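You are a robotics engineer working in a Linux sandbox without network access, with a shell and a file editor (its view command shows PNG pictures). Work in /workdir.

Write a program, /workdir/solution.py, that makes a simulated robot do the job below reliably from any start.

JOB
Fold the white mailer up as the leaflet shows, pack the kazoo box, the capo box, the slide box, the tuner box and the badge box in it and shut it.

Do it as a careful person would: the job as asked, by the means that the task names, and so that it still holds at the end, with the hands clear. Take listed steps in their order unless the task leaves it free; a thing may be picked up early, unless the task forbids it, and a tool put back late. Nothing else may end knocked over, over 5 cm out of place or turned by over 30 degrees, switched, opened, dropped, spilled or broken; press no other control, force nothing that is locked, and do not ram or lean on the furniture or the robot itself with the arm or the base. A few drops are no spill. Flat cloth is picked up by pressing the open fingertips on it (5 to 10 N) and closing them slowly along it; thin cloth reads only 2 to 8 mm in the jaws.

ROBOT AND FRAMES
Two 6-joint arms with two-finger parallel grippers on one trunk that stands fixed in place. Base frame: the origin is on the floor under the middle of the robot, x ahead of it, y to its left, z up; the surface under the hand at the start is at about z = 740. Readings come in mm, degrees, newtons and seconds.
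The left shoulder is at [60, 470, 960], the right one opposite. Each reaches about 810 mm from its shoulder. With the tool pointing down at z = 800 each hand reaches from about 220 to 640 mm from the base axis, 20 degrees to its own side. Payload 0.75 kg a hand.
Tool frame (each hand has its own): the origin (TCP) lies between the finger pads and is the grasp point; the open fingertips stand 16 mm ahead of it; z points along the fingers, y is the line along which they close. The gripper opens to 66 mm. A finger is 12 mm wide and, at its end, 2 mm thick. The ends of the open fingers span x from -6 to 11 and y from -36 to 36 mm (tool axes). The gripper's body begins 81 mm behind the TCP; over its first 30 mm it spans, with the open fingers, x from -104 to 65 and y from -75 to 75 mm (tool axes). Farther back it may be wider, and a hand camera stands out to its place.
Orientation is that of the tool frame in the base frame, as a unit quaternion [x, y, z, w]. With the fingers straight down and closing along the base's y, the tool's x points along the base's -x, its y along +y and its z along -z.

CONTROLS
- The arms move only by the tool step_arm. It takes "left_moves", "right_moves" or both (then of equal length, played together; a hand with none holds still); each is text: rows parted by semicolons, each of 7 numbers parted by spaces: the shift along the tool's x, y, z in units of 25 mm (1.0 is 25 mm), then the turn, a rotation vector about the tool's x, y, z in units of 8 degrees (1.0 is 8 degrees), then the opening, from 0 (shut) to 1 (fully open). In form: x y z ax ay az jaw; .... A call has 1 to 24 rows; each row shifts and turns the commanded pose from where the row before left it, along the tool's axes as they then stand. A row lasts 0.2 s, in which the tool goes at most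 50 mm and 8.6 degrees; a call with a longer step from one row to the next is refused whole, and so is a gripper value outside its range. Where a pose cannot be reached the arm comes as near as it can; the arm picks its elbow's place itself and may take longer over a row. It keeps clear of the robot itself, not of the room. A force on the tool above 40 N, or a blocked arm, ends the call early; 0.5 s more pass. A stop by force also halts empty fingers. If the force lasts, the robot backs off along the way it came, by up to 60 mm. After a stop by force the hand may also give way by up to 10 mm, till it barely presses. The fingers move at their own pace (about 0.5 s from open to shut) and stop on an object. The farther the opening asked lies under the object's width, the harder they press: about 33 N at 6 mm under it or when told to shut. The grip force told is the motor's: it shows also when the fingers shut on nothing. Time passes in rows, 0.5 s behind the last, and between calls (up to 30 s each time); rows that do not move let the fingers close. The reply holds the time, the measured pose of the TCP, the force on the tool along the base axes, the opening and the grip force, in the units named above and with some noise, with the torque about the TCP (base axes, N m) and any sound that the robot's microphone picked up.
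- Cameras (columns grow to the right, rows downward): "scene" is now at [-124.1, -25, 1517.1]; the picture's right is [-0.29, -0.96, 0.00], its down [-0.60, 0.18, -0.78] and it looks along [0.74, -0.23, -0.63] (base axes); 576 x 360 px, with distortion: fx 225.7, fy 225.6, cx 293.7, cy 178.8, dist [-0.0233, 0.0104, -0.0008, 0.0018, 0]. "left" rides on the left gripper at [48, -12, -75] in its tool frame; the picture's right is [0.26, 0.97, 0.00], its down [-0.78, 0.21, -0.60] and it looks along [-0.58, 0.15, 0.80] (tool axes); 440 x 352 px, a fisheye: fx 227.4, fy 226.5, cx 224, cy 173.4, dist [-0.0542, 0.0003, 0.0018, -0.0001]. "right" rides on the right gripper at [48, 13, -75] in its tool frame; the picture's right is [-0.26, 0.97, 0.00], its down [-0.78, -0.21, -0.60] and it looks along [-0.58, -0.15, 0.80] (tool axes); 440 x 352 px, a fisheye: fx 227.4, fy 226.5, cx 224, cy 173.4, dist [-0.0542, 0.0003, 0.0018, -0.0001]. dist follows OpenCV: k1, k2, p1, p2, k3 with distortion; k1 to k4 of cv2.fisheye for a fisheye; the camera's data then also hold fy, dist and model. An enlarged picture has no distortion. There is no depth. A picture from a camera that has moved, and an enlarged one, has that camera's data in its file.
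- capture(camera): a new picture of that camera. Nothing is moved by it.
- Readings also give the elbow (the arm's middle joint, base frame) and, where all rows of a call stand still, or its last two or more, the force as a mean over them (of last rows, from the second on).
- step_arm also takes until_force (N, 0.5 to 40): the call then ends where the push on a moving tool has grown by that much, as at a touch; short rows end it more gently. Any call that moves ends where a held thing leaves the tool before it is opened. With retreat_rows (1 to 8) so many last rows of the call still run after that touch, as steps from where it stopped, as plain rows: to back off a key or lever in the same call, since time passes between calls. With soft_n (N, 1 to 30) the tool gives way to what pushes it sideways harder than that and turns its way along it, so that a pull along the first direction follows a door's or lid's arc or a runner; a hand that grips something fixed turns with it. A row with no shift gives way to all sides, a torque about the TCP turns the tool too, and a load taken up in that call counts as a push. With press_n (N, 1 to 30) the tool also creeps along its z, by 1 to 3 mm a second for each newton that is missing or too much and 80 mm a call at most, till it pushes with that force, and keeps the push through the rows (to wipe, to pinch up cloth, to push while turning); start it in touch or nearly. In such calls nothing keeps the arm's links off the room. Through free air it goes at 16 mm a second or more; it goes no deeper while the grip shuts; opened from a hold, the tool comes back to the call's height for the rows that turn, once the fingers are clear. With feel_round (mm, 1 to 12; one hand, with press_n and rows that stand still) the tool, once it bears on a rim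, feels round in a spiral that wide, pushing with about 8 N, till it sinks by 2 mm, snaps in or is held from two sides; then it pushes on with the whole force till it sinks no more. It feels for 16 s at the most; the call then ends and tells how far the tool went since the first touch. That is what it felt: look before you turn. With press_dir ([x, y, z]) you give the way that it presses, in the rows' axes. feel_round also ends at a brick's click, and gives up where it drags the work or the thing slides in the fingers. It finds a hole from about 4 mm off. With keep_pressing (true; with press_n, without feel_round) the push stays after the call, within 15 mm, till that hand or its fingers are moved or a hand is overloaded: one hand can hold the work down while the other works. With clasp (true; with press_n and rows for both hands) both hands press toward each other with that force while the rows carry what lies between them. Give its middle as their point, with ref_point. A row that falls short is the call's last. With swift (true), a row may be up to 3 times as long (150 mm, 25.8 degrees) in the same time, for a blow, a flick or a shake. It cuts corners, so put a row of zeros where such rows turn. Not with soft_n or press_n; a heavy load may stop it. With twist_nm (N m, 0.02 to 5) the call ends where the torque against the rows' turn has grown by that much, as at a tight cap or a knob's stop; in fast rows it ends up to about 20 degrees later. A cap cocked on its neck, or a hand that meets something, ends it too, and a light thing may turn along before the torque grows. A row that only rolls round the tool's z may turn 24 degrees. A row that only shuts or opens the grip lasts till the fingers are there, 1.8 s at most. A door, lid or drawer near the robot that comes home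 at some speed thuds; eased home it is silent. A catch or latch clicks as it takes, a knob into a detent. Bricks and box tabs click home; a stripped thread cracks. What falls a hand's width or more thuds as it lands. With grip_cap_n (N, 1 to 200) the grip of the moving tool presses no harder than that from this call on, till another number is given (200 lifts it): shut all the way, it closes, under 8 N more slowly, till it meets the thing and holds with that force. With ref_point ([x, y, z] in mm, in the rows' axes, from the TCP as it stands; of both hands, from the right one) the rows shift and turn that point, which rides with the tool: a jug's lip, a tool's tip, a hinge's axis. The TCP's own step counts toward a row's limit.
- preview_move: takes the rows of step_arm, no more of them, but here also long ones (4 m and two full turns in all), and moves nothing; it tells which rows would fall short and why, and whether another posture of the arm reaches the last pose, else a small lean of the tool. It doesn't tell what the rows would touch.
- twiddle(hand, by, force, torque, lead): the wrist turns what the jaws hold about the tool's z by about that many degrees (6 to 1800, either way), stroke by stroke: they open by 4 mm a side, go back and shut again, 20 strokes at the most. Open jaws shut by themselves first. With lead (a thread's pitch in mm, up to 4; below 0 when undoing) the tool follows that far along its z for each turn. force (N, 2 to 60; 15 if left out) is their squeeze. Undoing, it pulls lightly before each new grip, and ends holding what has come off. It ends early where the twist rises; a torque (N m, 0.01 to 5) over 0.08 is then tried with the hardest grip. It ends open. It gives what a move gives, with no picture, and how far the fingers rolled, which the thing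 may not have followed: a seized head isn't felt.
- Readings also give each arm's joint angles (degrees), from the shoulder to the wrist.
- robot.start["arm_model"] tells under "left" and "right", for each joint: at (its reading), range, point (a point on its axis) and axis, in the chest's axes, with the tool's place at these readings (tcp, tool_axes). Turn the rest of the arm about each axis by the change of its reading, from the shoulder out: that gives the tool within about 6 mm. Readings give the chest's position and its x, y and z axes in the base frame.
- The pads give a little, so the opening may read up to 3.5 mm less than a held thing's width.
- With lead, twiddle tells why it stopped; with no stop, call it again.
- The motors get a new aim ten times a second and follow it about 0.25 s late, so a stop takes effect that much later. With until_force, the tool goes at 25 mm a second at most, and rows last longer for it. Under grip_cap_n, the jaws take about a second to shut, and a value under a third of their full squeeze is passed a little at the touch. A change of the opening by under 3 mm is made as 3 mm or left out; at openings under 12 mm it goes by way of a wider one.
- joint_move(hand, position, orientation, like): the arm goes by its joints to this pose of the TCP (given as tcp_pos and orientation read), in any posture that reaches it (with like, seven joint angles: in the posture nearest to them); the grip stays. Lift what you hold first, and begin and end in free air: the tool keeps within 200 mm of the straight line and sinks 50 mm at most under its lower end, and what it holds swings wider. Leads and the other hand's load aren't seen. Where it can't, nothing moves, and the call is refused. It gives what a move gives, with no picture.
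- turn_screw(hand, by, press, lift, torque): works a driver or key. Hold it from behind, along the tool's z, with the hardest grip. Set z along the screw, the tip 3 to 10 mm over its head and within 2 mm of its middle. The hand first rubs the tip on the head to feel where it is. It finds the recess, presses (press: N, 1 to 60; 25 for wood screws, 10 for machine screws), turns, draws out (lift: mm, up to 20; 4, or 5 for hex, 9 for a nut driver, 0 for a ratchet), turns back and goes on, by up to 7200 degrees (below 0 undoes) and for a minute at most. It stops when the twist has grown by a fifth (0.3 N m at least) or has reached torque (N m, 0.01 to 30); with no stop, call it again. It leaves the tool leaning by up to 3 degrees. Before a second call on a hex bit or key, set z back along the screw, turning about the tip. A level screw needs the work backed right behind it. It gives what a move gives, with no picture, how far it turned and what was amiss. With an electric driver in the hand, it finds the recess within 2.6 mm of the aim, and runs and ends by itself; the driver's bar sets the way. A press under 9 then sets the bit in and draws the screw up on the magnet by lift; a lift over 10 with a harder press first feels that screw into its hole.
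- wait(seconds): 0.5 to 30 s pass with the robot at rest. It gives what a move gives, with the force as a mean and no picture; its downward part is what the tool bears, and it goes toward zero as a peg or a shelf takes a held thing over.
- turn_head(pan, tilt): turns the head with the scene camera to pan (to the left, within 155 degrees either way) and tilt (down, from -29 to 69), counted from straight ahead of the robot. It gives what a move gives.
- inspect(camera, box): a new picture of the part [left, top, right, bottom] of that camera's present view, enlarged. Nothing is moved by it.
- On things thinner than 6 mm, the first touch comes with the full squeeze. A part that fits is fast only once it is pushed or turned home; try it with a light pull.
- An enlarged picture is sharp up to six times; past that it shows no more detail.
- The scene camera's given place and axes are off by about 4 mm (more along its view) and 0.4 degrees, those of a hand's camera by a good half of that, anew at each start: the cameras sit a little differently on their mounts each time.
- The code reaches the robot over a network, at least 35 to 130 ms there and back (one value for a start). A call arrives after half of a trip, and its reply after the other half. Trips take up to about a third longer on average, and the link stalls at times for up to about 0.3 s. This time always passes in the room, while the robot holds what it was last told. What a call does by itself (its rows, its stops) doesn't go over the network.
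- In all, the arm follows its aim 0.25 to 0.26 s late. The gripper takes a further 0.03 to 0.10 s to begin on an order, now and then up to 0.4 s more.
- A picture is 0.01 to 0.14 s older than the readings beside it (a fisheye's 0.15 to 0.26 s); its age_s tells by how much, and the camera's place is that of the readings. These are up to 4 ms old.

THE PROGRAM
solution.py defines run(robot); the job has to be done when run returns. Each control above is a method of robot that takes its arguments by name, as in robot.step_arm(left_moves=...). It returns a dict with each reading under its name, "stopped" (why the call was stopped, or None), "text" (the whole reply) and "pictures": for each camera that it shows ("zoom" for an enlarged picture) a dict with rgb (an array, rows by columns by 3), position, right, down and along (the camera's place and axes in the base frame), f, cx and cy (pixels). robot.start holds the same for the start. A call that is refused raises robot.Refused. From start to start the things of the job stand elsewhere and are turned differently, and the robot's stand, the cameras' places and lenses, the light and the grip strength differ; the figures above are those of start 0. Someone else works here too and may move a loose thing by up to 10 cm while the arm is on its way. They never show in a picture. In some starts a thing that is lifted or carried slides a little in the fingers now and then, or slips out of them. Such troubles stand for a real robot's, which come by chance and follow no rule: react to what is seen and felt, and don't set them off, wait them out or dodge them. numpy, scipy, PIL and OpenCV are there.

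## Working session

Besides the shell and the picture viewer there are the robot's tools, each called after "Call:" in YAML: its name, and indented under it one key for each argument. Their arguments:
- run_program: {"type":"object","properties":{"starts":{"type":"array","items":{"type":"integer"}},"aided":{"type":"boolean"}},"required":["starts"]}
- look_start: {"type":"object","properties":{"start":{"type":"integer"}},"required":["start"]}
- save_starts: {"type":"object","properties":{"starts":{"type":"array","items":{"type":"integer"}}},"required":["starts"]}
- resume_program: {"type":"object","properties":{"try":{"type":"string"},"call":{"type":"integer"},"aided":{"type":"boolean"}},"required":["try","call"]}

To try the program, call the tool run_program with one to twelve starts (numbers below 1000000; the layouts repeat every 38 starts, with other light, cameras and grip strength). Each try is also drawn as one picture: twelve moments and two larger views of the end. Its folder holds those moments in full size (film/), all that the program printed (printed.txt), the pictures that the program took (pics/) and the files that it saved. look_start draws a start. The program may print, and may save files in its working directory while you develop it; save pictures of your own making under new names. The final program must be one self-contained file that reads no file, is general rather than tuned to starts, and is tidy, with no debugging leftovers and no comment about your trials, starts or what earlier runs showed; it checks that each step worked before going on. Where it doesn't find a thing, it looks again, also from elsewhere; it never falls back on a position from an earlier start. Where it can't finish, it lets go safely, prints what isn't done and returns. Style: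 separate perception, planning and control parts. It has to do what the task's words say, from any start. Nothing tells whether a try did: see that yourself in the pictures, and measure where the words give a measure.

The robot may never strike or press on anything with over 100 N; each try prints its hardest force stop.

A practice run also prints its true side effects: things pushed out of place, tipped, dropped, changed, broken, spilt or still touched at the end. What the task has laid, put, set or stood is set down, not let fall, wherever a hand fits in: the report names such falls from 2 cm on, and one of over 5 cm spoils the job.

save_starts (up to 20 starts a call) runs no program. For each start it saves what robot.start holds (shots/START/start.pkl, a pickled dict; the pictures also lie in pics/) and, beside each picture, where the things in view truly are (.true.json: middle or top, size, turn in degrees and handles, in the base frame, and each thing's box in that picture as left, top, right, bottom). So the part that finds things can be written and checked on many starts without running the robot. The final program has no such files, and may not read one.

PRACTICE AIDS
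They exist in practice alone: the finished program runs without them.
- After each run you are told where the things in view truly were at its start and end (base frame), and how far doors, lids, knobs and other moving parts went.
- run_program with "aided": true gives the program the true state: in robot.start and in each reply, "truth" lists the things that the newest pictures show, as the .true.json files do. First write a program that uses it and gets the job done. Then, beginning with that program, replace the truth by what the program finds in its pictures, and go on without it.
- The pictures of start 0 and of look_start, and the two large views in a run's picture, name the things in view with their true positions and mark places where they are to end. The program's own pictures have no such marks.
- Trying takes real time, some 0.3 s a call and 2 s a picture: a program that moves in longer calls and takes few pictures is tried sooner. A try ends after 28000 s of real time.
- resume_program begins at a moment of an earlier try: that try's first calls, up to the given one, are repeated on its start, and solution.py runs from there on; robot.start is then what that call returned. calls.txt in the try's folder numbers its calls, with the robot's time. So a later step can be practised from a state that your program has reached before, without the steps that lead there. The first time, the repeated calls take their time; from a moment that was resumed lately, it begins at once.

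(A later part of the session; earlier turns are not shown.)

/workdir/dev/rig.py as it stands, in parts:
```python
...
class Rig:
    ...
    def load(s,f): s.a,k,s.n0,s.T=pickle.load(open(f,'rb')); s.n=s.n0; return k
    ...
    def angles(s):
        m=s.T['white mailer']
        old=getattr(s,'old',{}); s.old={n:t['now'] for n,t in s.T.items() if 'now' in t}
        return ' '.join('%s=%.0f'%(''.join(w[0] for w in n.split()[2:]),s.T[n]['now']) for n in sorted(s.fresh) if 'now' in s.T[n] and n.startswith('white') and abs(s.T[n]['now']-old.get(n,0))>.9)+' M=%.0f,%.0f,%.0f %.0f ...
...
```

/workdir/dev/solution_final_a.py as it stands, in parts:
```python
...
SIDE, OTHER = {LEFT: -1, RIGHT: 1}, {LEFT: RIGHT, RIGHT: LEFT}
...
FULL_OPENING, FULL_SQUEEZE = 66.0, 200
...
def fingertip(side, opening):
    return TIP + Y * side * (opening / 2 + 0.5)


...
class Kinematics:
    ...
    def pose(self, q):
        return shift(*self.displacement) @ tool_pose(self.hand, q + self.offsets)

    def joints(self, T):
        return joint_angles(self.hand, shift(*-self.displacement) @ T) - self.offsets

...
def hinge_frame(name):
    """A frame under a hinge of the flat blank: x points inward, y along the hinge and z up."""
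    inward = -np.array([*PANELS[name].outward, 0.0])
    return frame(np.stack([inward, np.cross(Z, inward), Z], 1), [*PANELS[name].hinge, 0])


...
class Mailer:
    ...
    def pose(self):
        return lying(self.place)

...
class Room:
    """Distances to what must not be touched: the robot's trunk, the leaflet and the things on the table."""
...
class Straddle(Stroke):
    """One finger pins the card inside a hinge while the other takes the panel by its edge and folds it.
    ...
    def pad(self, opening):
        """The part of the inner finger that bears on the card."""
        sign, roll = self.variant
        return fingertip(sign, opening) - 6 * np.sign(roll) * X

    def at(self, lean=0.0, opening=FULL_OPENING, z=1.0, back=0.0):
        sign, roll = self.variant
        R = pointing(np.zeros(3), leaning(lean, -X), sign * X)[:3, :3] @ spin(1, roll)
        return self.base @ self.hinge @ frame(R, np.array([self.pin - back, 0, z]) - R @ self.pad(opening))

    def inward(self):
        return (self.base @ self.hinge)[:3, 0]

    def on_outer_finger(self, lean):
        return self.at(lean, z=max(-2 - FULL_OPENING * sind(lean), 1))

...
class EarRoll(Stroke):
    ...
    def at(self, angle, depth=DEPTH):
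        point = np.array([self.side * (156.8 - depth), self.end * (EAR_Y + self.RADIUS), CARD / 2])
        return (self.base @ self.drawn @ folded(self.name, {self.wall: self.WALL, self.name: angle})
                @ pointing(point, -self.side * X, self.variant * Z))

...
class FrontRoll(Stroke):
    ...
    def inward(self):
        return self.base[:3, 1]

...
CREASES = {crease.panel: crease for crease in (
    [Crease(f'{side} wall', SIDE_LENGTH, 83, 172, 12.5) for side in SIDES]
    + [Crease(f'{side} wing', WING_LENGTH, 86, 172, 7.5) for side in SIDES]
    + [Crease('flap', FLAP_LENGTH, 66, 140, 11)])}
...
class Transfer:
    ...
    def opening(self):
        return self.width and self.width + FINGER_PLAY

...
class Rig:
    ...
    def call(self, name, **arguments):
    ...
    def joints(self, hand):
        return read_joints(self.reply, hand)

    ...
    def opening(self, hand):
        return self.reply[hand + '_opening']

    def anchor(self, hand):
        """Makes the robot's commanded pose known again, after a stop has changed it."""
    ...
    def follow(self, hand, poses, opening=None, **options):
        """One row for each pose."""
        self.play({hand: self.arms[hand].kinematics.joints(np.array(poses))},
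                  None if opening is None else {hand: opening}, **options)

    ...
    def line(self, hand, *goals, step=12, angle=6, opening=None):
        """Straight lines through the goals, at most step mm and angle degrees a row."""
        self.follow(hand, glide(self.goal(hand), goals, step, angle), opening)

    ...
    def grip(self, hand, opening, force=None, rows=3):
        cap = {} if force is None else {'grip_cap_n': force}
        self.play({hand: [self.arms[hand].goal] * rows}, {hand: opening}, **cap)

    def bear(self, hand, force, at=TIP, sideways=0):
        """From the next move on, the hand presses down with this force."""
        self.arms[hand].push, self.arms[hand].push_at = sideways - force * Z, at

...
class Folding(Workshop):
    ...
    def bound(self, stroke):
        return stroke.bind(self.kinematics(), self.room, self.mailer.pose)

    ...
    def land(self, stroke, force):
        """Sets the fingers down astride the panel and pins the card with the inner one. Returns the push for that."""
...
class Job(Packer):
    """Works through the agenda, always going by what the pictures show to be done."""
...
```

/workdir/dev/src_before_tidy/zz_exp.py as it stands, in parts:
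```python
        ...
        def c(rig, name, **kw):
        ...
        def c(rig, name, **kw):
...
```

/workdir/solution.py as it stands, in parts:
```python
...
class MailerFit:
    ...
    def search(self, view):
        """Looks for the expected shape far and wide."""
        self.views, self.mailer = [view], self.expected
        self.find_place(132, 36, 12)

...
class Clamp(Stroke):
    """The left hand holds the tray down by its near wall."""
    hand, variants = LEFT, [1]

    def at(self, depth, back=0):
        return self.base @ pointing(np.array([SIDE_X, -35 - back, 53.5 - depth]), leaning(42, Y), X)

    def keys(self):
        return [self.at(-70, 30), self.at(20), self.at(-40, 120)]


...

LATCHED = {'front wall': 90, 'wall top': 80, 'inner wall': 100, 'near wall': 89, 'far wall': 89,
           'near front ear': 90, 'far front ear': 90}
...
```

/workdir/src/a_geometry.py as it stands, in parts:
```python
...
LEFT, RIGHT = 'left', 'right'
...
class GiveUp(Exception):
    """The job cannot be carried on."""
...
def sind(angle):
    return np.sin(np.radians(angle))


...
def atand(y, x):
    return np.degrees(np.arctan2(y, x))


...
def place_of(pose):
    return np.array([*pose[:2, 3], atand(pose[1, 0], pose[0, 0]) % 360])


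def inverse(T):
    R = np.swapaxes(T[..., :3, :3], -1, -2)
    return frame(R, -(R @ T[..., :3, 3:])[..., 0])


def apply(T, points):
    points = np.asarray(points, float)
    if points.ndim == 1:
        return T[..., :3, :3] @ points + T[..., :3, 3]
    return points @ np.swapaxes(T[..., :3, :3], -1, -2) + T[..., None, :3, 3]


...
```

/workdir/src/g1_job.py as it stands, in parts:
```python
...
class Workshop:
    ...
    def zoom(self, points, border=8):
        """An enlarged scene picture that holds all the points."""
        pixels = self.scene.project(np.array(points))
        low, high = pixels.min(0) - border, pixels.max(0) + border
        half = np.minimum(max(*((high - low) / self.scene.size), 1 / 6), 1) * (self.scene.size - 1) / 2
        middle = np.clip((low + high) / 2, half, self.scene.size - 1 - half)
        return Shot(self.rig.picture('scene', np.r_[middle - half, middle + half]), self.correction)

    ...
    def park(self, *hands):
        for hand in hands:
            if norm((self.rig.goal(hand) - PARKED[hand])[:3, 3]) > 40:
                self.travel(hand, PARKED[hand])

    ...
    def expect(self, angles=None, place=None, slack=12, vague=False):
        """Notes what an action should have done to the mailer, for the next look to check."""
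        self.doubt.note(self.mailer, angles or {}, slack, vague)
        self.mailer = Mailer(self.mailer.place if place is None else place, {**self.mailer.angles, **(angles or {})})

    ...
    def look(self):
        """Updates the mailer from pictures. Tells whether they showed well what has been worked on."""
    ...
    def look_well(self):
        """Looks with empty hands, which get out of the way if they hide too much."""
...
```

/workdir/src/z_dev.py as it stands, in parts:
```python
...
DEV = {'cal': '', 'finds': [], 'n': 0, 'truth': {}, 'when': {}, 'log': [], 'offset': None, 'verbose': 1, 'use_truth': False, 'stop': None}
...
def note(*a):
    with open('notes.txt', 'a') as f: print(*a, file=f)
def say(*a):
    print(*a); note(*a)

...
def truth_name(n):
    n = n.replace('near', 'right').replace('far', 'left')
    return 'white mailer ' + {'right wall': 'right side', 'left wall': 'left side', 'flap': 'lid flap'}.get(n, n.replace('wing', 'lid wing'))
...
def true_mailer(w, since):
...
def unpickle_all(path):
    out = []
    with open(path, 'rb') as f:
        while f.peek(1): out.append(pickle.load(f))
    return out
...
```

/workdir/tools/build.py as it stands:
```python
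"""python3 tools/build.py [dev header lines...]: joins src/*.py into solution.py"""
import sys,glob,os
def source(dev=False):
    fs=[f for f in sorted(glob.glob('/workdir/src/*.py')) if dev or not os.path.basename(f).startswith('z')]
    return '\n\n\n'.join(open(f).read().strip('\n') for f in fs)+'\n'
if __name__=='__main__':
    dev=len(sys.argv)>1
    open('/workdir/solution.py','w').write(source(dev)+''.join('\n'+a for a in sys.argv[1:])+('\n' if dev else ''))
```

```bash
cd /workdir; python3 - <<'E'
L=open('runs/115_start97/notes.txt').read().split('\n')
i0=[i for i,l in enumerate(L) if l.startswith('fold') and 'wing' in l]
for i in i0:
    j=i+1
    while j<len(L) and L[j].startswith(' '): j+=1
    blk=L[i:j]
    if any('level' in l for l in blk): print('\n'.join(l[:130] for l in blk))
    else: print(blk[0], [l for l in blk if 'look' in l][-1])
E
```

```text
fold near wing @469 t=850
  look 471 (414,-234,185.5)  
    473 lean -7.9 in [18.2 23.7] out [-48.2  14.5] d 66.0 g 0 F [ 2. -1.  5.] 
    474 lean -6.8 in [14.5 17.6] out [-52.1   9.7] d 66.0 g 0 F [-6.  2.  3.] 
    475 lean -6.7 in [14.3 17.5] out [-52.3   9.7] d 66.0 g 0 F [-6.  1.  2.] 
    476 lean -6.6 in [14.6  8.7] out [-51.9   1.1] d 66.0 g 0 F [-5.  0.  4.] 
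    477 lean -6.5 in [14.5  7.7] out [-52.1   0.1] d 66.0 g 0 F [-1.  0.  8.] 
    478 lean -6.5 in [14.3  7.7] out [-51.9   0.1] d 65.6 g 0 F [-0.  0. 22.] 
    479 lean -6.5 in [14.   7.5] out [-51.9  -0. ] d 65.3 g 0 F [ 1. -1. 28.] 
  touch rise -0.5 push 26 reads 28 in 3
    480 lean -6.5 in [13.9  7.3] out [-52.   -0.2] d 65.3 g 0 F [-0.  1. 29.] 
    481 lean -6.1 in [13.2  6.8] out [-52.   -0.2] d 64.6 g 0 F [-1.  2. 25.] 
    482 lean -5.8 in [13.6  6.7] out [-52.   0.] d 64.9 g 0 F [-1.  0. 26.] 
    483 lean -5.2 in [13.5  6. ] out [-52.1  -0. ] d 64.9 g 0 F [-1. -0. 25.] 
    484 lean -4.6 in [13.7  5.3] out [-51.9   0. ] d 64.9 g 0 F [-2.  1. 24.] 
    485 lean -3.9 in [13.7  4.6] out [-52.1   0. ] d 64.9 g 0 F [-1.  1. 22.] 
    486 lean -3.5 in [13.8  4. ] out [-52.  -0.] d 64.9 g 0 F [-2.  0. 24.] 
    487 lean -3.1 in [13.9  3.4] out [-51.9  -0.1] d 64.9 g 0 F [-3.  0. 23.] 
    488 lean -2.6 in [13.9  2.8] out [-52.   -0.3] d 64.9 g 0 F [-2. -0. 20.] 
    489 lean -2.2 in [13.9  2.5] out [-53.  -0.] d 66.0 g 0 F [-3.  0. 19.] 
    490 lean -1.6 in [14.   2.6] out [-53.    0.8] d 66.0 g 0 F [-7.  1. 25.] 
  level -1.5
    491 lean -2.0 in [13.8  2.5] out [-45.3   0.5] d 58.1 g 9 F [-9.  1. 22.] 
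    492 lean 31.8 in [13.   3.4] out [-24.6  26.7] d 43.2 g 0 F [-10.   2.  12.] 
    493 lean 8.2 in [14.   2.6] out [-52.3  12.2] d 66.0 g 0 F [8. 0. 4.] 
  look 495 (415,-235,185.5) nwg=4 
fold near wing @496 t=884
    498 lean -7.9 in [18.2 26.6] out [-48.2  17.3] d 66.0 g 0 F [ 3. -2.  5.] 
    499 lean -7.1 in [15.4 21.9] out [-51.1  13.7] d 66.0 g 0 F [-8.  2.  2.] 
    500 lean -6.6 in [14.1 20.3] out [-52.4  12.6] d 66.0 g 0 F [-7.  3.  1.] 
    501 lean -6.7 in [15.3  7.8] out [-51.3  -0. ] d 66.0 g 0 F [-6. -0. 10.] 
    502 lean -6.6 in [15.   7.7] out [-51.5  -0. ] d 66.0 g 0 F [-6.  2. 17.] 
    503 lean -6.6 in [15.   7.7] out [-51.1  -0. ] d 65.6 g 0 F [-3. -0. 26.] 
  touch rise -0.4 push 19 reads 26 in 2
    504 lean -6.6 in [14.9  7.4] out [-51.3  -0.3] d 65.6 g 0 F [-2.  2. 25.] 
    505 lean -6.1 in [14.4  7. ] out [-51.5  -0. ] d 65.3 g 0 F [-2.  1. 18.] 
    506 lean -5.6 in [14.5  6.3] out [-51.5  -0.1] d 65.3 g 0 F [-4.  2. 20.] 
    507 lean -5.2 in [14.8  5.9] out [-51.3  -0.1] d 65.3 g 0 F [-4.  2. 20.] 
    508 lean -4.6 in [14.6  5.2] out [-51.5  -0.1] d 65.3 g 0 F [-3.  1. 18.] 
    509 lean -3.9 in [14.6  4.4] out [-51.6  -0.2] d 65.3 g 0 F [-2.  1. 16.] 
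    510 lean -3.5 in [14.3  3.9] out [-51.5  -0.1] d 64.9 g 0 F [-2.  1. 14.] 
    511 lean -3.1 in [14.6  3.4] out [-51.2  -0.2] d 64.9 g 0 F [-2.  1. 14.] 
    512 lean -2.6 in [14.6  2.8] out [-51.6  -0.2] d 65.3 g 0 F [-2. -1. 15.] 
    513 lean -2.2 in [14.6  2.5] out [-52.4  -0. ] d 66.0 g 0 F [-6.  1. 16.] 
    514 lean -1.6 in [14.6  2.5] out [-52.4   0.6] d 66.0 g 0 F [-4.  1. 13.] 
  level -1.5
    515 lean -1.8 in [13.7  2.5] out [-46.1   0.6] d 58.8 g 5 F [-8. -0. 11.] 
    516 lean 31.7 in [16.4  3.8] out [-21.2  27. ] d 43.2 g 0 F [-10.   0.   3.] 
    517 lean 7.8 in [15.5  2.9] out [-49.5  11.8] d 64.6 g 1 F [ 9. -3.  1.] 
  look 519 (417,-235,185.8) nwg=6 
fold far wing @539 t=946
  look 541 (395,-332,189.6)  
    543 lean -4.9 in [ 9.2 28.7] out [-57.5  22.9] d 66.0 g 0 F [-4.  1.  4.] 
    544 lean -5.7 in [11.3 22.9] out [-55.4  16.2] d 66.0 g 0 F [-3.  1.  2.] 
    545 lean -6.7 in [14.5 19.2] out [-52.1  11.4] d 66.0 g 0 F [13. -6.  2.] 
    546 lean -6.6 in [13.8  8.5] out [-52.7   0.8] d 66.0 g 0 F [13. -5.  4.] 
    547 lean -6.5 in [12.8  8.2] out [-52.7   0.8] d 64.9 g 0 F [13. -4. 12.] 
    548 lean -6.4 in [12.2  8. ] out [-53.    0.7] d 64.6 g 0 F [10. -3. 22.] 
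    549 lean -6.2 in [11.3  7.3] out [-53.2   0.4] d 63.9 g 0 F [12. -2. 27.] 
  touch rise -0.9 push 26 reads 27 in 3
    550 lean -6.2 in [11.8  7.4] out [-53.1   0.5] d 64.3 g 0 F [15. -4. 25.] 
    551 lean -5.6 in [12.8  6.9] out [-52.8   0.5] d 64.9 g 0 F [-9.  5. 16.] 
    552 lean -5.5 in [12.9  6.8] out [-52.7   0.5] d 64.9 g 0 F [-8.  4. 17.] 
    553 lean -4.6 in [13.2  5.7] out [-52.9   0.5] d 65.3 g 0 F [-11.   5.  15.] 
    554 lean -4.2 in [13.4  5.4] out [-52.7   0.6] d 65.3 g 0 F [-11.   6.  14.] 
    555 lean -3.6 in [13.4  4.7] out [-52.8   0.5] d 65.3 g 0 F [-8.  4. 16.] 
    556 lean -3.1 in [13.9  4. ] out [-52.6   0.5] d 65.6 g 0 F [-10.   5.  15.] 
    557 lean -2.7 in [13.4  3.6] out [-52.9   0.5] d 65.3 g 0 F [-9.  5. 15.] 
    558 lean -2.5 in [13.4  3.3] out [-52.9   0.5] d 65.3 g 0 F [-10.   6.  15.] 
    559 lean -1.7 in [13.7  3.1] out [-52.9   1.2] d 65.6 g 0 F [-13.   5.  15.] 
  level -2.0
    560 lean -2.4 in [13.6  3.2] out [-44.2   0.8] d 56.8 g 9 F [-11.   3.  16.] 
    561 lean 31.6 in [16.4  3.8] out [-19.5  25.9] d 41.1 g 0 F [-5.  5. 19.] 
    562 lean 7.4 in [15.8  3.2] out [-50.2  11.8] d 65.6 g 0 F [11. -3. 11.] 
  look 564 (391,-332,189.8) fwg=4 
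  hand 566 far wing 5 -> 2 true 4
fold far wing @569 t=986
  look 571 (391,-332,189.8)  
    573 lean -5.0 in [ 8.1 29.7] out [-58.3  23.9] d 65.6 g 0 F [-1. -1.  3.] 
    574 lean -5.7 in [10.2 22.9] out [-56.1  16.3] d 65.6 g 0 F [1. 0. 3.] 
    575 lean -6.4 in [12.6 20.9] out [-53.6  13.5] d 65.6 g 0 F [-1. -0.  2.] 
    576 lean -6.1 in [12.  10.5] out [-54.2   3.5] d 65.6 g 0 F [-4.  1.  3.] 
    577 lean -6.2 in [12.9  7.7] out [-53.    0.6] d 65.3 g 0 F [-5.  3. 11.] 
    578 lean -5.9 in [12.3  7.1] out [-53.    0.5] d 64.6 g 0 F [-8.  3. 23.] 
    579 lean -5.7 in [12.3  7.2] out [-53.2   0.7] d 64.9 g 0 F [ 2. -1. 27.] 
  touch rise -0.6 push 26 reads 27 in 3
    580 lean -5.8 in [12.4  7.3] out [-53.1   0.8] d 64.9 g 0 F [10. -4. 24.] 
    581 lean -5.7 in [13.2  7.1] out [-52.8   0.6] d 65.3 g 0 F [-9.  4. 13.] 
    582 lean -5.2 in [12.8  6.4] out [-52.9   0.6] d 64.9 g 0 F [-12.   5.  13.] 
    583 lean -4.4 in [13.   5.7] out [-53.1   0.7] d 65.3 g 0 F [-11.   5.  13.] 
    584 lean -4.2 in [12.7  5.2] out [-53.    0.6] d 64.9 g 0 F [-10.   4.  14.] 
    585 lean -4.0 in [12.9  5. ] out [-52.8   0.5] d 64.9 g 0 F [-9.  4. 14.] 
    586 lean -3.4 in [12.8  4.4] out [-53.    0.6] d 64.9 g 0 F [-8.  4. 15.] 
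    587 lean -2.6 in [12.8  3.5] out [-53.    0.6] d 64.9 g 0 F [-9.  5. 16.] 
    588 lean -2.1 in [12.8  3. ] out [-53.5   0.6] d 65.3 g 0 F [-12.   6.  16.] 
    589 lean -2.1 in [12.8  3.1] out [-53.5   0.8] d 65.3 g 0 F [-12.   5.  16.] 
    590 lean -1.5 in [13.   2.8] out [-53.5   1.2] d 65.6 g 0 F [-11.   5.  16.] 
  level -1.5
    591 lean -1.9 in [12.7  3. ] out [-44.1   1.1] d 55.8 g 7 F [-11.   2.  18.] 
    592 lean 32.5 in [17.7  4.3] out [-25.6  31.9] d 50.3 g 5 F [-12.   4.  12.] 
    593 lean 7.8 in [15.9  3.3] out [-50.1  12.3] d 65.6 g 0 F [11. -3. 11.] 
  look 595 (383,-333,190.6) fwg=19 
  hand 597 far wing 20 -> 17 true 19
fold far wing @597 t=1021   look 610 (369,-334,191.1) fwg=35 
fold far wing @612 t=1048   look 627 (366,-332,191.1) fwg=61 
fold far wing @629 t=1077   look 643 (361,-330,190.8) fwg=90 
fold near wing @645 t=1106
  look 647 (361,-330,190.8)  
    649 lean -7.6 in [17.8 25.6] out [-46.2  17. ] d 63.6 g 0 F [ 1. -2.  5.] 
    650 lean -7.6 in [16.3 22.7] out [-47.8  14.2] d 63.6 g 0 F [ 1. -0.  3.] 
    651 lean -6.7 in [13.3 21.5] out [-50.9  13.9] d 63.6 g 0 F [ 1. -2.  2.] 
    652 lean -6.8 in [13.6  8.7] out [-50.5   1.1] d 63.6 g 0 F [ 2. -3.  4.] 
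    653 lean -6.7 in [13.2  7.4] out [-52.   -0.2] d 64.6 g 0 F [ 6. -2. 12.] 
    654 lean -6.7 in [13.4  7.7] out [-52.1  -0. ] d 64.9 g 0 F [ 7. -2. 18.] 
    655 lean -6.8 in [13.3  7.8] out [-51.8   0. ] d 64.6 g 0 F [11. -4. 25.] 
    656 lean -6.7 in [12.7  7.6] out [-52.1  -0. ] d 64.3 g 0 F [ 8. -4. 31.] 
  touch rise -0.5 push 29 reads 31 in 4
    657 lean -6.7 in [12.7  7.5] out [-52.1  -0. ] d 64.3 g 0 F [10. -2. 32.] 
    658 lean -6.3 in [13.1  7. ] out [-52.1  -0.2] d 64.6 g 0 F [-0.  3. 28.] 
    659 lean -5.7 in [13.3  6.5] out [-51.9  -0. ] d 64.6 g 0 F [ 0.  1. 24.] 
    660 lean -5.1 in [13.5  5.8] out [-52.1  -0.1] d 64.9 g 0 F [ 1.  1. 26.] 
    661 lean -4.5 in [13.6  5.1] out [-52.1  -0.1] d 64.9 g 0 F [-1.  2. 25.] 
    662 lean -4.1 in [13.5  4.6] out [-52.2  -0.1] d 64.9 g 0 F [-1.  2. 24.] 
    663 lean -3.6 in [13.7  4.1] out [-52.1  -0.1] d 64.9 g 0 F [ 1.  2. 24.] 
    664 lean -3.1 in [13.6  3.4] out [-52.2  -0.2] d 64.9 g 0 F [ 1.  0. 19.] 
    665 lean -2.6 in [13.8  2.9] out [-52.   -0.1] d 64.9 g 0 F [-2.  0. 20.] 
    666 lean -2.0 in [13.9  2.5] out [-53.1   0.2] d 66.0 g 0 F [-5.  5. 24.] 
  level -2.0
    667 lean -2.1 in [13.   2.4] out [-45.1   0.2] d 57.1 g 6 F [-4.  3. 21.] 
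    668 lean 31.9 in [13.6  2.8] out [-31.7  31. ] d 52.4 g 6 F [-16.   9.  24.] 
    669 lean 7.6 in [13.2  2.7] out [-52.9  11.5] d 65.6 g 0 F [ 6. -3.  7.] 
  look 671 (361,-331,190.8) nwg=21 
fold near wing @672 t=1140   look 686 (360,-332,190.9) nwg=44 
fold near wing @687 t=1167   look 702 (360,-331,191.1) nwg=68 
fold near wing @703 t=1197   look 718 (361,-330,191.2) nwg=90 
```

```bash
cd /workdir; ls dev; cat > tools/flat.py <<'E'
import glob,re,sys,collections
lo=int(sys.argv[1]); S=collections.defaultdict(list)
key={'near wing':'nwg','far wing':'fwg','flap':'fl','near wall':'nw','far wall':'fw'}
for f in sorted(glob.glob('/workdir/runs/*/notes.txt')):
    run=f.split('/')[-2]
    if int(run[:3])<lo: continue
    src=open(f.replace('notes.txt','solution.py')).read()
    sq=re.findall(r"WING_LENGTH, \d+, \d+, ([\d.]+)",src)
    L=open(f).read().split('\n')
    for i,l in enumerate(L):
        m=re.match(r'fold ([a-z ]+) @(\d+)',l)
        if not m: continue
        j=i+1
        while j<len(L) and L[j].startswith(' '): j+=1
        b=L[i:j]; lv=[k for k,x in enumerate(b) if 'level' in x]
        if not lv: continue
        looks=[x for x in b[lv[0]:] if x.startswith('  look')]
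        if not looks: continue
        a=[re.search(r' %s=(-?\d+)'%key[m[1]],x) for x in looks]; a=[int(x[1]) for x in a if x]
        S[m[1],tuple(sq) if 'wing' in m[1] else ()].append((run,m[2],a[-1] if a else 0,b[lv[0]].split()[-1],[x for x in b if 'touch' in x][0].split()[2:7:2]))
for k,v in sorted(S.items()):
    a=[x[2] for x in v]; print(k,len(v),'<2:',sum(x<2 for x in a),'<7:',sum(x<7 for x in a),'<14:',sum(x<14 for x in a))
if len(sys.argv)>2:
    for k,v in sorted(S.items()):
        if 'wing' in k[0]:
            for x in v:
                if x[2]<7: print(k[0],*x)
E
python3 tools/flat.py 0; python3 tools/flat.py 90 v
```

```text
__pycache__
arm0.py
base.py
fit0.py
model.py
ops.py
rig.py
solution_final_a.py
src_before_tidyTraceback (most recent call last):
  File "/workdir/tools/flat.py", line 20, in <module>
    S[m[1],tuple(sq) if 'wing' in m[1] else ()].append((run,m[2],a[-1] if a else 0,b[lv[0]].split()[-1],[x for x in b if 'touch' in x][0].split()[2:7:2]))
                                                                                                        ~~~~~~~~~~~~~~~~~~~~~~~~~~~~~~^^^
IndexError: list index out of range
Traceback (most recent call last):
  File "/workdir/tools/flat.py", line 19, in <module>
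    a=[re.search(r' %s=(-?\d+)'%key[m[1]],x) for x in looks]; a=[int(x[1]) for x in a if x]
                                ~~~^^^^^^
KeyError: 'wall top'
```

```bash
cd /workdir; sed -i "s/if not m: continue/if not m or m[1] not in key: continue/; s/\[x for x in b if 'touch' in x\]\[0\]/([x for x in b if 'touch' in x]+[''])[0]/" tools/flat.py; python3 tools/flat.py 0; python3 tools/flat.py 90 v
```

```text
('far wall', ()) 70 <2: 5 <7: 11 <14: 51
('far wing', ('7.5',)) 49 <2: 6 <7: 7 <14: 9
('flap', ()) 51 <2: 2 <7: 5 <14: 19
('near wall', ()) 82 <2: 19 <7: 28 <14: 49
('near wing', ('7.5',)) 54 <2: 6 <7: 11 <14: 14
('far wall', ()) 46 <2: 0 <7: 2 <14: 34
('far wing', ('7.5',)) 43 <2: 6 <7: 7 <14: 9
('flap', ()) 44 <2: 2 <7: 4 <14: 17
('near wall', ()) 52 <2: 2 <7: 8 <14: 23
('near wing', ('7.5',)) 44 <2: 4 <7: 8 <14: 10
far wing 101_start4 584 0 -2.5 ['-0.7', '28', '30']
far wing 101_start9 579 0 -4.0 ['-1.5', '26', '29']
far wing 103_start14 514 0 -2.5 ['-1.7', '25', '27']
far wing 106_start16 559 0 -2.0 ['-1.9', '28', '29']
far wing 107_start29 485 0 -4.5 ['-1.2', '27', '26']
far wing 108_start73 542 0 -2.0 ['-1.3', '27', '29']
far wing 115_start97 539 4 -2.0 ['-0.9', '26', '27']
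near wing 101_start9 464 0 -2.0 ['-2.2', '19', '28']
near wing 103_start14 475 0 -2.0 ['-0.8', '19', '26']
near wing 103_start14 634 3 -1.0 ['-0.6', '21', '27']
near wing 103_start7 574 0 -1.5 ['-1.1', '29', '26']
near wing 106_start22 539 0 -3.5 ['-1.7', '29', '26']
near wing 108_start69 452 5 -1.0 ['-0.8', '29', '30']
near wing 115_start97 469 4 -1.5 ['-0.5', '26', '28']
near wing 115_start97 496 6 -1.5 ['-0.4', '19', '26']
```

```bash
cd /workdir; cat >> src/zz_exp.py <<'E'
def adopt(folder, call):
    """go on from a try without checkpoints, with what another try of the same start had learnt"""
    def prepare(w):
        n, state, arms, clicks, dev = [c for c in unpickle_all(f'/workdir/runs/{folder}/ck.pkl') if c[0] == call][-1]
        w.__dict__.update(state); w.rig.arms = arms; w.rig.clicks = clicks; DEV.update(dev); DEV['n'] = 0; DEV['when'] = {k: -5 for k in DEV['when']}
        w.survey, w.scene = pickle.load(open(f'/workdir/runs/{folder}/fixed.pkl', 'rb')); w.room = Room(w.survey)
        for h in SIDE: w.rig.anchor(h)
        w.park(LEFT, RIGHT); w.rig.call('capture', camera='scene'); m, _, _ = true_mailer(w, 0); m.place = place_of(DEV['offset'] @ m.pose); w.mailer = m; w.look()
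    Job.prepare = prepare; Job.draw_back = lambda w: None
E
python3 tools/build.py "trace('fold', None)" "adopt('115_start97',645)" "only(3)"
```

```text
(no output)
```

Call:
resume_program:
  try: "114_start97"
  call: 564
  aided: true

```text
start 97: the program ran to its end; ended at 1079 s after 63 calls; force stops 1, the hardest at 40 N; side effects: none; picture: runs/116_start97/film.png
truly, at the start (base frame, mm): white mailer middle [374.0, -350.0, 741.0], turned 154.0 degrees; kazoo box middle [401.0, 201.0, 760.0], turned 9.0 degrees; white mailer inside top [373.0, -352.0, 743.0], turned 154.0 degrees; capo box middle [408.0, 129.0, 759.0], turned 2.0 degrees; slide box middle [415.0, 56.0, 761.0], turned 11.0 degrees; tuner box middle [379.0, -25.0, 760.0], turned 3.0 degrees; badge box middle [467.0, -16.0, 758.0], turned 10.0 degrees; white mailer wall top middle [438.0, -217.0, 741.0], turned to -0.0 degrees (shut 90.0, open 0.0); white mailer front wall middle [425.0, -244.0, 741.0], turned to -0.0 degrees (shut 90.0, open 0.0); white mailer inner wall middle [451.0, -190.0, 741.0], turned to -0.0 degrees (shut 90.0, open 0.0); white mailer right front ear middle [305.0, -186.0, 741.0], turned to -0.0 degrees (shut 90.0, open 0.0); white mailer left front ear middle [545.0, -302.0, 741.0], turned to -0.0 degrees (shut 90.0, open 0.0); mailer leaflet middle [670.0, -249.0, 873.0], turned -88.0 degrees; order board middle [412.0, 84.0, 744.0], turned 6.0 degrees; white mailer right side middle [254.0, -292.0, 741.0], turned to 0.0 degrees (shut 90.0, open 0.0); white mailer left side middle [494.0, -408.0, 741.0], turned to 0.0 degrees (shut 90.0, open 0.0)
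truly, at the end (base frame, mm): white mailer middle [437.0, -186.0, 742.0], turned -171.0 degrees; kazoo box middle [401.0, 201.0, 760.0], turned 9.0 degrees; white mailer inside top [437.0, -188.0, 743.0], turned -171.0 degrees; capo box middle [408.0, 129.0, 759.0], turned 2.0 degrees; slide box middle [415.0, 56.0, 761.0], turned 11.0 degrees; tuner box middle [379.0, -25.0, 760.0], turned 3.0 degrees; badge box middle [467.0, -16.0, 758.0], turned 10.0 degrees; white mailer right lid wing middle [361.0, -435.0, 760.0], turned to 60.8 degrees (shut 90.0, open 0.0); white mailer lid flap middle [488.0, -522.0, 742.0], turned to 0.2 degrees (shut 90.0, open 0.0); white mailer lid middle [471.0, -415.0, 741.0], turned to 0.0 degrees (shut 90.0, open 0.0); white mailer right back ear middle [373.0, -293.0, 768.0], turned to 75.1 degrees (shut 90.0, open 0.0); white mailer back wall middle [454.0, -303.0, 742.0], turned to -0.0 degrees (shut 90.0, open 0.0); white mailer left lid wing middle [573.0, -403.0, 762.0], turned to 89.0 degrees (shut 90.0, open 0.0); white mailer right side middle [331.0, -203.0, 768.0], turned to 89.1 degrees (shut 90.0, open 0.0)
truly, parts that move: white mailer wall top turns from 90 (shut) to 0 (open) degrees: -0 at the start, -0.1 to 97.3 on the way, 79.4 at the end; white mailer front wall turns from 90 (shut) to 0 (open) degrees: -0 at the start, -0 to 90.7 on the way, 89.6 at the end; white mailer inner wall turns from 90 (shut) to 0 (open) degrees: -0 at the start, -0.1 to 108.3 on the way, 99.7 at the end; white mailer right front ear turns from 90 (shut) to 0 (open) degrees: -0 at the start, -26.5 to 129.9 on the way, 89.6 at the end; white mailer left front ear turns from 90 (shut) to 0 (open) degrees: -0 at the start, -15.6 to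 124.9 on the way, 89.6 at the end; white mailer right side turns from 90 (shut) to 0 (open) degrees: 0 at the start, 0 to 148.2 on the way, 89.1 at the end; white mailer left side turns from 90 (shut) to 0 (open) degrees: 0 at the start, 0 to 143.1 on the way, 88.7 at the end; white mailer right back ear turns from 90 (shut) to 0 (open) degrees: 0 at the start, -26.7 to 128.9 on the way, 75.1 at the end
Stopping: too many attempts. Not done: near wing, flap, back wall, packing the kazoo box and the capo box and the slide box and the tuner box and the badge box, lid.
```

```bash
cd /workdir; cut -c1-130 runs/116_start97/notes.txt | head -30; grep calibrated runs/115_start97/notes.txt; sed -n '/^class ArmCalibration/,/^def \|^class [B-Z]/p' src/d1_pictures.py src/d2_tracking.py; sed -n '/^class Kinematics/,/def spheres/p' src/b_arms.py
```

```text
  look 5 (429,-186,187.9) FW=90 wt=79 iw=100 nw=89 nfe=90 nbe=75 fw=89 fwg=89 ffe=90 fbe=76 
fold near wing @6 t=980
  look 8 (429,-186,188.0)  
    10 lean -6.6 in [14.5 18.2] out [-52.   10.5] d 66.0 g 0 F [ 3. -0.  4.] 
    11 lean -6.5 in [13.6 17.2] out [-53.    9.6] d 66.0 g 0 F [2. 1. 4.] 
    12 lean -6.0 in [13.8 18. ] out [-52.9  11.1] d 66.0 g 0 F [ 2.  0. -6.] 
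    13 lean -6.8 in [16.9  9.5] out [-49.6   1.6] d 66.0 g 0 F [-1.  0.  5.] 
    14 lean -6.6 in [15.8  7.5] out [-50.4  -0.1] d 65.6 g 0 F [ 7. -0. 12.] 
    15 lean -6.5 in [15.1  7.5] out [-50.4  -0.1] d 64.9 g 0 F [ 3.  1. 22.] 
    16 lean -6.5 in [15.   7.4] out [-50.5  -0.1] d 64.9 g 0 F [ 2. -0. 33.] 
  touch rise -0.5 push 26 reads 33 in 3
    17 lean -6.5 in [15.   7.4] out [-50.5  -0.1] d 64.9 g 0 F [-2. -1. 34.] 
    18 lean -6.0 in [14.3  7. ] out [-50.6   0.1] d 64.3 g 0 F [-0. -1. 24.] 
    19 lean -5.5 in [14.6  6.2] out [-50.4  -0. ] d 64.3 g 0 F [-0. -0. 25.] 
    20 lean -5.0 in [14.7  5.7] out [-50.7   0. ] d 64.6 g 0 F [ 0. -0. 24.] 
    21 lean -4.6 in [14.4  5.3] out [-50.7   0.1] d 64.3 g 0 F [ 1. -1. 23.] 
    22 lean -4.3 in [14.4  4.9] out [-50.8   0.1] d 64.3 g 0 F [ 2. -1. 22.] 
    23 lean -3.9 in [14.3  4.5] out [-50.8   0. ] d 64.3 g 0 F [ 1. -1. 22.] 
    24 lean -3.4 in [14.5  3.9] out [-50.7   0.1] d 64.3 g 0 F [ 1. -3. 23.] 
    25 lean -2.9 in [14.3  3.3] out [-50.9   0. ] d 64.3 g 0 F [ 2. -3. 19.] 
    26 lean -2.5 in [14.4  2.9] out [-50.9   0.1] d 64.3 g 0 F [ 0. -2. 20.] 
    27 lean -2.0 in [14.4  2.9] out [-52.5   0.5] d 66.0 g 1 F [-2. -4. 21.] 
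  level -1.5
    28 lean -1.9 in [13.   2.7] out [-46.    0.8] d 58.1 g 9 F [-5. -1. 14.] 
    29 lean 33.0 in [13.4  3. ] out [-32.2  32.7] d 53.4 g 4 F [-19.  -1.  25.] 
    30 lean 8.0 in [13.   2.7] out [-52.6  12. ] d 65.3 g 0 F [ 8. -2.  9.] 
  look 32 (428,-186,187.7) nwg=18 
fold near wing @33 t=1017
    35 lean -0.0 in [13.5 25.4] out [-53.1  25.4] d 65.6 g 0 F [ 3. -1.  4.] 
    36 lean -0.0 in [13.4 23.5] out [-53.2  23.5] d 65.6 g 0 F [ 1. -1.  4.] 
calibrated right True [ 0.2  0.1 -0.3  0.6 -2.1  2. ] @61 14 views 0.21 px [226.5 214.8 192.6]
calibrated left True [-0.3  0.2 -0.2 -0.1  1.2 -1.8] @110 14 views 0.19 px [236.4 229.8 213.2]
class ArmCalibration:
    """Finds an arm's joint offsets from what its hand camera sees of the flat blank."""
    SPREAD = [3] * 6 + [5] * 3 + [2.5] * 3 + [0.4] * 3 + [0.4]

    def __init__(self, hand, blank):
        self.hand, self.blank = hand, blank
        self.x = np.zeros(len(self.SPREAD))     # joint offsets, displacement, the camera's seat, bloom
        self.views, self.sightings = [], []

    @property
    def kinematics(self):
        return Kinematics(self.hand, self.x[:6].copy(), self.x[6:9].copy())

    def camera(self, x, q, mount):
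        return Kinematics(self.hand, x[:6], x[6:9]).pose(q) @ mount @ nudge(x[9:15])

    def add(self, shot, q, mount):
        """Takes in a picture, if the blank is found in it."""
        camera = aim_at_blank(shot, self.camera(self.x, q, mount), self.blank.pose)
        camera, share = fit_camera(shot, camera, self.blank.pose, (16, 10, 6, 4, 3, 3))
        sighting = trace_blank(shot, camera, self.blank.pose, 3)
        if share > 0.2 and share * len(BLANK_RIM) > 0.8 * len(sighting.points):
            self.views.append((q, mount))
            self.sightings.append(sighting)
            self.solve((20, 4, 1))

    def residuals(self, x):
        return np.concatenate([s.misfit(self.camera(x, *view), x[15]) for s, view in zip(self.sightings, self.views)])

    def solve(self, softnesses):
        for softness in softnesses:
            self.x = robust_fit(self.residuals, self.SPREAD, softness, self.x, 2)

    def is_sound(self):
        return len(self.views) >= 5 and np.median(np.abs(self.residuals(self.x))) < 1.0

    def white(self):
        """The card's colour, from the views that are least overexposed."""
        whites = np.array([card_white(sighting.shot, self.blank) for sighting in self.sightings])
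        return np.median(whites[whites.max(1) <= np.median(whites.max(1))], 0)


# ======================================================================================================
# Perception: the table and what else stands on it
# ======================================================================================================

TABLE_DEPTH, HIDDEN_BY_TRUNK = 790.0, 245.0


@dataclass
class Survey:
class Kinematics:
    """One arm's map between joint readings and where its tool really is."""
    hand: str
    offsets: np.ndarray = field(default_factory=lambda: np.zeros(6))
    displacement: np.ndarray = field(default_factory=lambda: np.zeros(3))

    def pose(self, q):
        return shift(*self.displacement) @ tool_pose(self.hand, q + self.offsets)

    def joints(self, T):
        return joint_angles(self.hand, shift(*-self.displacement) @ T) - self.offsets

    def spheres(self, q, opening):
```

```bash
cd /workdir; cat >> src/zz_exp.py <<'E'
def peek(folder, call, hinge):
    def carry_out(w):
        n, state, arms, clicks, dev = [c for c in unpickle_all(f'/workdir/runs/{folder}/ck.pkl') if c[0] == call][-1]
        w.__dict__.update(state); w.rig.arms = arms; DEV.update(dev); DEV['n'] = 0; DEV['when'] = {k: -5 for k in DEV['when']}
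        w.survey, w.scene = pickle.load(open(f'/workdir/runs/{folder}/fixed.pkl', 'rb')); r = w.rig.reply
        w.rig.call('capture', camera='scene'); w.zoom([w.rig.pose(RIGHT)[:3, 3]], 0); w.rig.call('capture', camera='right')
        m, tilt, stale = true_mailer(w, 0); F = DEV['offset'] @ m.pose @ hinge_frame(hinge); P = inverse(F) @ w.rig.pose(RIGHT); d = w.rig.opening(RIGHT)
        say('lean %.1f' % atand(-P[0, 2], -P[2, 2]), 'roll %.1f' % atand(-P[1, 2], -P[2, 2]), [apply(P, fingertip(s, d)) for s in (1, -1)], d, r['right_finger_force'], F[:3, :3].T @ r['right_contact_force'], m.place, tilt, m.angles[hinge], w.rig.joints(RIGHT))
    Job.carry_out = carry_out; Job.let_go = lambda w: None
E
python3 tools/build.py "peek('115_start97',645,'near wing')"
```

```text
(no output)
```

Call:
resume_program:
  try: "114_start97"
  call: 586
  aided: true

```text
start 97: the program ran to its end; ended at 1000 s after 3 calls; force stops 0; side effects: fanbox lid is still touched; fanbox right dust is still touched; picture: runs/117_start97/film.png
truly, at the start (base frame, mm): white mailer middle [374.0, -350.0, 741.0], turned 154.0 degrees; kazoo box middle [401.0, 201.0, 760.0], turned 9.0 degrees; white mailer inside top [373.0, -352.0, 743.0], turned 154.0 degrees; capo box middle [408.0, 129.0, 759.0], turned 2.0 degrees; slide box middle [415.0, 56.0, 761.0], turned 11.0 degrees; tuner box middle [379.0, -25.0, 760.0], turned 3.0 degrees; badge box middle [467.0, -16.0, 758.0], turned 10.0 degrees; white mailer wall top middle [438.0, -217.0, 741.0], turned to -0.0 degrees (shut 90.0, open 0.0); white mailer front wall middle [425.0, -244.0, 741.0], turned to -0.0 degrees (shut 90.0, open 0.0); white mailer inner wall middle [451.0, -190.0, 741.0],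 turned to -0.0 degrees (shut 90.0, open 0.0); white mailer right front ear middle [305.0, -186.0, 741.0], turned to -0.0 degrees (shut 90.0, open 0.0); white mailer left front ear middle [545.0, -302.0, 741.0], turned to -0.0 degrees (shut 90.0, open 0.0); mailer leaflet middle [670.0, -249.0, 873.0], turned -88.0 degrees; order board middle [412.0, 84.0, 744.0], turned 6.0 degrees; white mailer right side middle [254.0, -292.0, 741.0], turned to 0.0 degrees (shut 90.0, open 0.0); white mailer left side middle [494.0, -408.0, 741.0], turned to 0.0 degrees (shut 90.0, open 0.0)
truly, at the end (base frame, mm): white mailer middle [432.0, -190.0, 742.0], turned -173.0 degrees; kazoo box middle [401.0, 201.0, 760.0], turned 9.0 degrees; white mailer inside top [432.0, -191.0, 743.0], turned -173.0 degrees; capo box middle [408.0, 129.0, 759.0], turned 2.0 degrees; slide box middle [415.0, 56.0, 761.0], turned 11.0 degrees; tuner box middle [379.0, -25.0, 760.0], turned 3.0 degrees; badge box middle [467.0, -16.0, 758.0], turned 10.0 degrees; white mailer right lid wing middle [340.0, -438.0, 742.0], turned to 0.4 degrees (shut 90.0, open 0.0); white mailer lid middle [462.0, -419.0, 741.0], turned to 0.1 degrees (shut 90.0, open 0.0); white mailer lid flap middle [475.0, -527.0, 742.0], turned to 0.3 degrees (shut 90.0, open 0.0); white mailer right back ear middle [366.0, -295.0, 768.0], turned to 75.1 degrees (shut 90.0, open 0.0); white mailer back wall middle [447.0, -307.0, 742.0], turned to -0.1 degrees (shut 90.0, open 0.0); white mailer left lid wing middle [563.0, -409.0, 762.0], turned to 89.2 degrees (shut 90.0, open 0.0); white mailer right side middle [326.0, -203.0, 768.0], turned to 89.2 degrees (shut 90.0, open 0.0); white mailer left back ear middle [522.0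, -274.0, 769.0], turned to 76.3 degrees (shut 90.0, open 0.0); white mailer left side middle [538.0, -176.0, 768.0], turned to 88.7 degrees (shut 90.0, open 0.0)
truly, parts that move: white mailer wall top turns from 90 (shut) to 0 (open) degrees: -0 at the start, -0 to 79.4 on the way, 79.4 at the end; white mailer front wall turns from 90 (shut) to 0 (open) degrees: -0 at the start, -0 to 89.6 on the way, 89.6 at the end; white mailer inner wall turns from 90 (shut) to 0 (open) degrees: -0 at the start, -0 to 99.7 on the way, 99.7 at the end; white mailer right front ear turns from 90 (shut) to 0 (open) degrees: -0 at the start, -0 to -0 on the way, -0 at the end; white mailer left front ear turns from 90 (shut) to 0 (open) degrees: -0 at the start, -0 to 89.6 on the way, 89.6 at the end; white mailer right side turns from 90 (shut) to 0 (open) degrees: 0 at the start, 0 to 89.2 on the way, 89.2 at the end; white mailer left side turns from 90 (shut) to 0 (open) degrees: 0 at the start, 0 to 88.7 on the way, 88.7 at the end; white mailer left back ear turns from 90 (shut) to 0 (open) degrees: 76.3 at the start, 76.3 to 76.3 on the way, 76.3 at the end
lean -1.9 roll 0.1 [array([14.5,  0.5,  2.6]), array([-44. ,   0.3,   0.7])] 57.5 7.3 [-5.  -2.8 12.9] [ 432.  -190.   187.4] 0 0.4 [  4.1  18.5 134.6  -0.6  27.3  84.2]
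The mailer is folded, packed and shut.
The tabs of the front wall were pressed, but not heard to click home.
```

Call:
resume_program:
  try: "114_start97"
  call: 587
  aided: true

```text
start 97: the program ran to its end; ended at 1006 s after 3 calls; force stops 0; side effects: fanbox lid is still touched; picture: runs/118_start97/film.png
truly, at the start (base frame, mm): white mailer middle [374.0, -350.0, 741.0], turned 154.0 degrees; kazoo box middle [401.0, 201.0, 760.0], turned 9.0 degrees; white mailer inside top [373.0, -352.0, 743.0], turned 154.0 degrees; capo box middle [408.0, 129.0, 759.0], turned 2.0 degrees; slide box middle [415.0, 56.0, 761.0], turned 11.0 degrees; tuner box middle [379.0, -25.0, 760.0], turned 3.0 degrees; badge box middle [467.0, -16.0, 758.0], turned 10.0 degrees; white mailer wall top middle [438.0, -217.0, 741.0], turned to -0.0 degrees (shut 90.0, open 0.0); white mailer front wall middle [425.0, -244.0, 741.0], turned to -0.0 degrees (shut 90.0, open 0.0); white mailer inner wall middle [451.0, -190.0, 741.0], turned to -0.0 degrees (shut 90.0, open 0.0); white mailer right front ear middle [305.0, -186.0, 741.0], turned to -0.0 degrees (shut 90.0, open 0.0); white mailer left front ear middle [545.0, -302.0, 741.0], turned to -0.0 degrees (shut 90.0, open 0.0); mailer leaflet middle [670.0, -249.0, 873.0], turned -88.0 degrees; order board middle [412.0, 84.0, 744.0], turned 6.0 degrees; white mailer right side middle [254.0, -292.0, 741.0], turned to 0.0 degrees (shut 90.0, open 0.0); white mailer left side middle [494.0, -408.0, 741.0], turned to 0.0 degrees (shut 90.0, open 0.0)
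truly, at the end (base frame, mm): white mailer middle [432.0, -190.0, 742.0], turned -173.0 degrees; kazoo box middle [401.0, 201.0, 760.0], turned 9.0 degrees; white mailer inside top [432.0, -191.0, 743.0], turned -173.0 degrees; capo box middle [408.0, 129.0, 759.0], turned 2.0 degrees; slide box middle [415.0, 56.0, 761.0], turned 11.0 degrees; tuner box middle [379.0, -25.0, 760.0], turned 3.0 degrees; badge box middle [467.0, -16.0, 758.0], turned 10.0 degrees; white mailer right lid wing middle [339.0, -438.0, 742.0], turned to 0.1 degrees (shut 90.0, open 0.0); white mailer lid middle [461.0, -419.0, 741.0], turned to 0.1 degrees (shut 90.0, open 0.0); white mailer lid flap middle [475.0, -527.0, 742.0], turned to 0.3 degrees (shut 90.0, open 0.0); white mailer right back ear middle [366.0, -294.0, 768.0], turned to 75.1 degrees (shut 90.0, open 0.0); white mailer back wall middle [447.0, -307.0, 742.0], turned to -0.1 degrees (shut 90.0, open 0.0); white mailer left lid wing middle [563.0, -410.0, 762.0], turned to 89.2 degrees (shut 90.0, open 0.0); white mailer left back ear middle [522.0, -274.0, 769.0], turned to 76.3 degrees (shut 90.0, open 0.0); white mailer right side middle [326.0, -203.0, 768.0], turned to 89.2 degrees (shut 90.0, open 0.0); white mailer left side middle [538.0, -176.0, 768.0], turned to 88.7 degrees (shut 90.0, open 0.0)
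truly, parts that move: white mailer wall top turns from 90 (shut) to 0 (open) degrees: -0 at the start, -0 to -0 on the way, -0 at the end; white mailer front wall turns from 90 (shut) to 0 (open) degrees: -0 at the start, -0 to -0 on the way, -0 at the end; white mailer inner wall turns from 90 (shut) to 0 (open) degrees: -0 at the start, -0 to -0 on the way, -0 at the end; white mailer right front ear turns from 90 (shut) to 0 (open) degrees: -0 at the start, -0 to -0 on the way, -0 at the end; white mailer left front ear turns from 90 (shut) to 0 (open) degrees: -0 at the start, -0 to -0 on the way, -0 at the end; white mailer right side turns from 90 (shut) to 0 (open) degrees: 0 at the start, 0 to 89.2 on the way, 89.2 at the end; white mailer left side turns from 90 (shut) to 0 (open) degrees: 0 at the start, 0 to 88.7 on the way, 88.7 at the end; white mailer right lid wing turns from 90 (shut) to 0 (open) degrees: 0.4 at the start, 0.1 to 0.4 on the way, 0.1 at the end
lean 32.1 roll -0.7 [array([13.6,  0.5,  3.3]), array([-23.5,  -0. ,  26.6])] 42.8 0.0 [-10.8  -1.3   8.9] [ 432.  -190.   187.3] 0 0.1 [  4.8  36.2 103.5  -1.5  74.8  85.3]
The mailer is folded, packed and shut.
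The tabs of the front wall were pressed, but not heard to click home.
```

```bash
cd /workdir; cat >> src/zz_exp.py <<'E'
def lift_trials(settings, top=11):
    todo = list(settings)
    def fold(w, name):
        if not todo: raise GiveUp('trials over')
        s = dict(dict(sq=7.5, off=0, fast=1, force=28, under=12, side=7), **todo.pop(0))
        rig, crease = w.rig, CREASES[name]
        def state():
            n = DEV['n']; rig.call('capture', camera='right'); T = DEV['truth']; m = T['white mailer']; r = rig.reply
            P = inverse(w.mailer.pose @ hinge_frame(name)) @ rig.pose(RIGHT); d = rig.opening(RIGHT); t = sorted([apply(P, fingertip(k, d))[[0, 2]] for k in (1, -1)], key=lambda p: -p[0])
            return T[truth_name(name)]['now'] if DEV['when'][truth_name(name)] > n else np.nan, t, d, r
        stroke = w.bound(Straddle(crease, 0)); a0 = DEV['truth'][truth_name(name)]['now']
        stroke.path = [p for p in stroke.path if p[0] <= top]
        press = w.land(stroke, s['force']); lean0 = stroke.path[0][0] - 1.5
        if s['off']: rig.follow(RIGHT, [stroke.on_outer_finger(lean0 + s['off'])])
        path = np.array(stroke.path)[s['fast'] - 1::s['fast']]
        rig.bear(RIGHT, press, stroke.pad(FULL_OPENING - 5), s['side'] * stroke.inward())
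        rig.grip(RIGHT, 45, s['sq'], rows=3 if s['sq'] > 8 else 7)
        r = rig.reply; P = inverse(w.mailer.pose @ hinge_frame(name)) @ rig.pose(RIGHT); d0 = rig.opening(RIGHT); t0 = sorted([apply(P, fingertip(k, d0))[[0, 2]] for k in (1, -1)], key=lambda p: -p[0])
        rig.follow(RIGHT, [stroke.at(*step) for step in path], path[:, 1] - s['under'], grip_cap_n=s['sq'])
        a, t, d, r1 = state()
        note('TRIAL', name, ' '.join('%s=%s' % kv for kv in s.items()), '| a0 %.1f lv %.1f in %.1f,%.1f out %.1f,%.1f d %.1f g %.1f Fz %.0f' % (a0, lean0, *t0[0], *t0[1], d0, r['right_finger_force'], r['right_contact_force'][2]),
             '| a %.1f slip %.1f in %.1f,%.1f out %.1f,%.1f d %.1f g %.1f Fz %.0f' % (a, t[1][1] - t0[1][1] - crease.length * sind(a - a0), *t[0], *t[1], d, r1['right_finger_force'], r1['right_contact_force'][2]))
        rig.bear(RIGHT, 0.5 * press, stroke.pad(FULL_OPENING)); rig.follow(RIGHT, [stroke.at(path[-1][0], k) for k in (60, 63, 66, 66)], [60, 63, 66, 66]); rig.bear(RIGHT, 0)
        rig.line(RIGHT, stroke.at(5, z=6, back=2), stroke.at(5, z=100, back=4), opening=FULL_OPENING)
        w.expect(); w.look_well()
    Job.fold = fold
E
python3 tools/build.py "adopt('115_start97',645)" "lift_trials([dict(sq=q,off=o) for _ in range(4) for q in (7.5,10,13) for o in (0,-1)])"
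```

```text
(no output)
```

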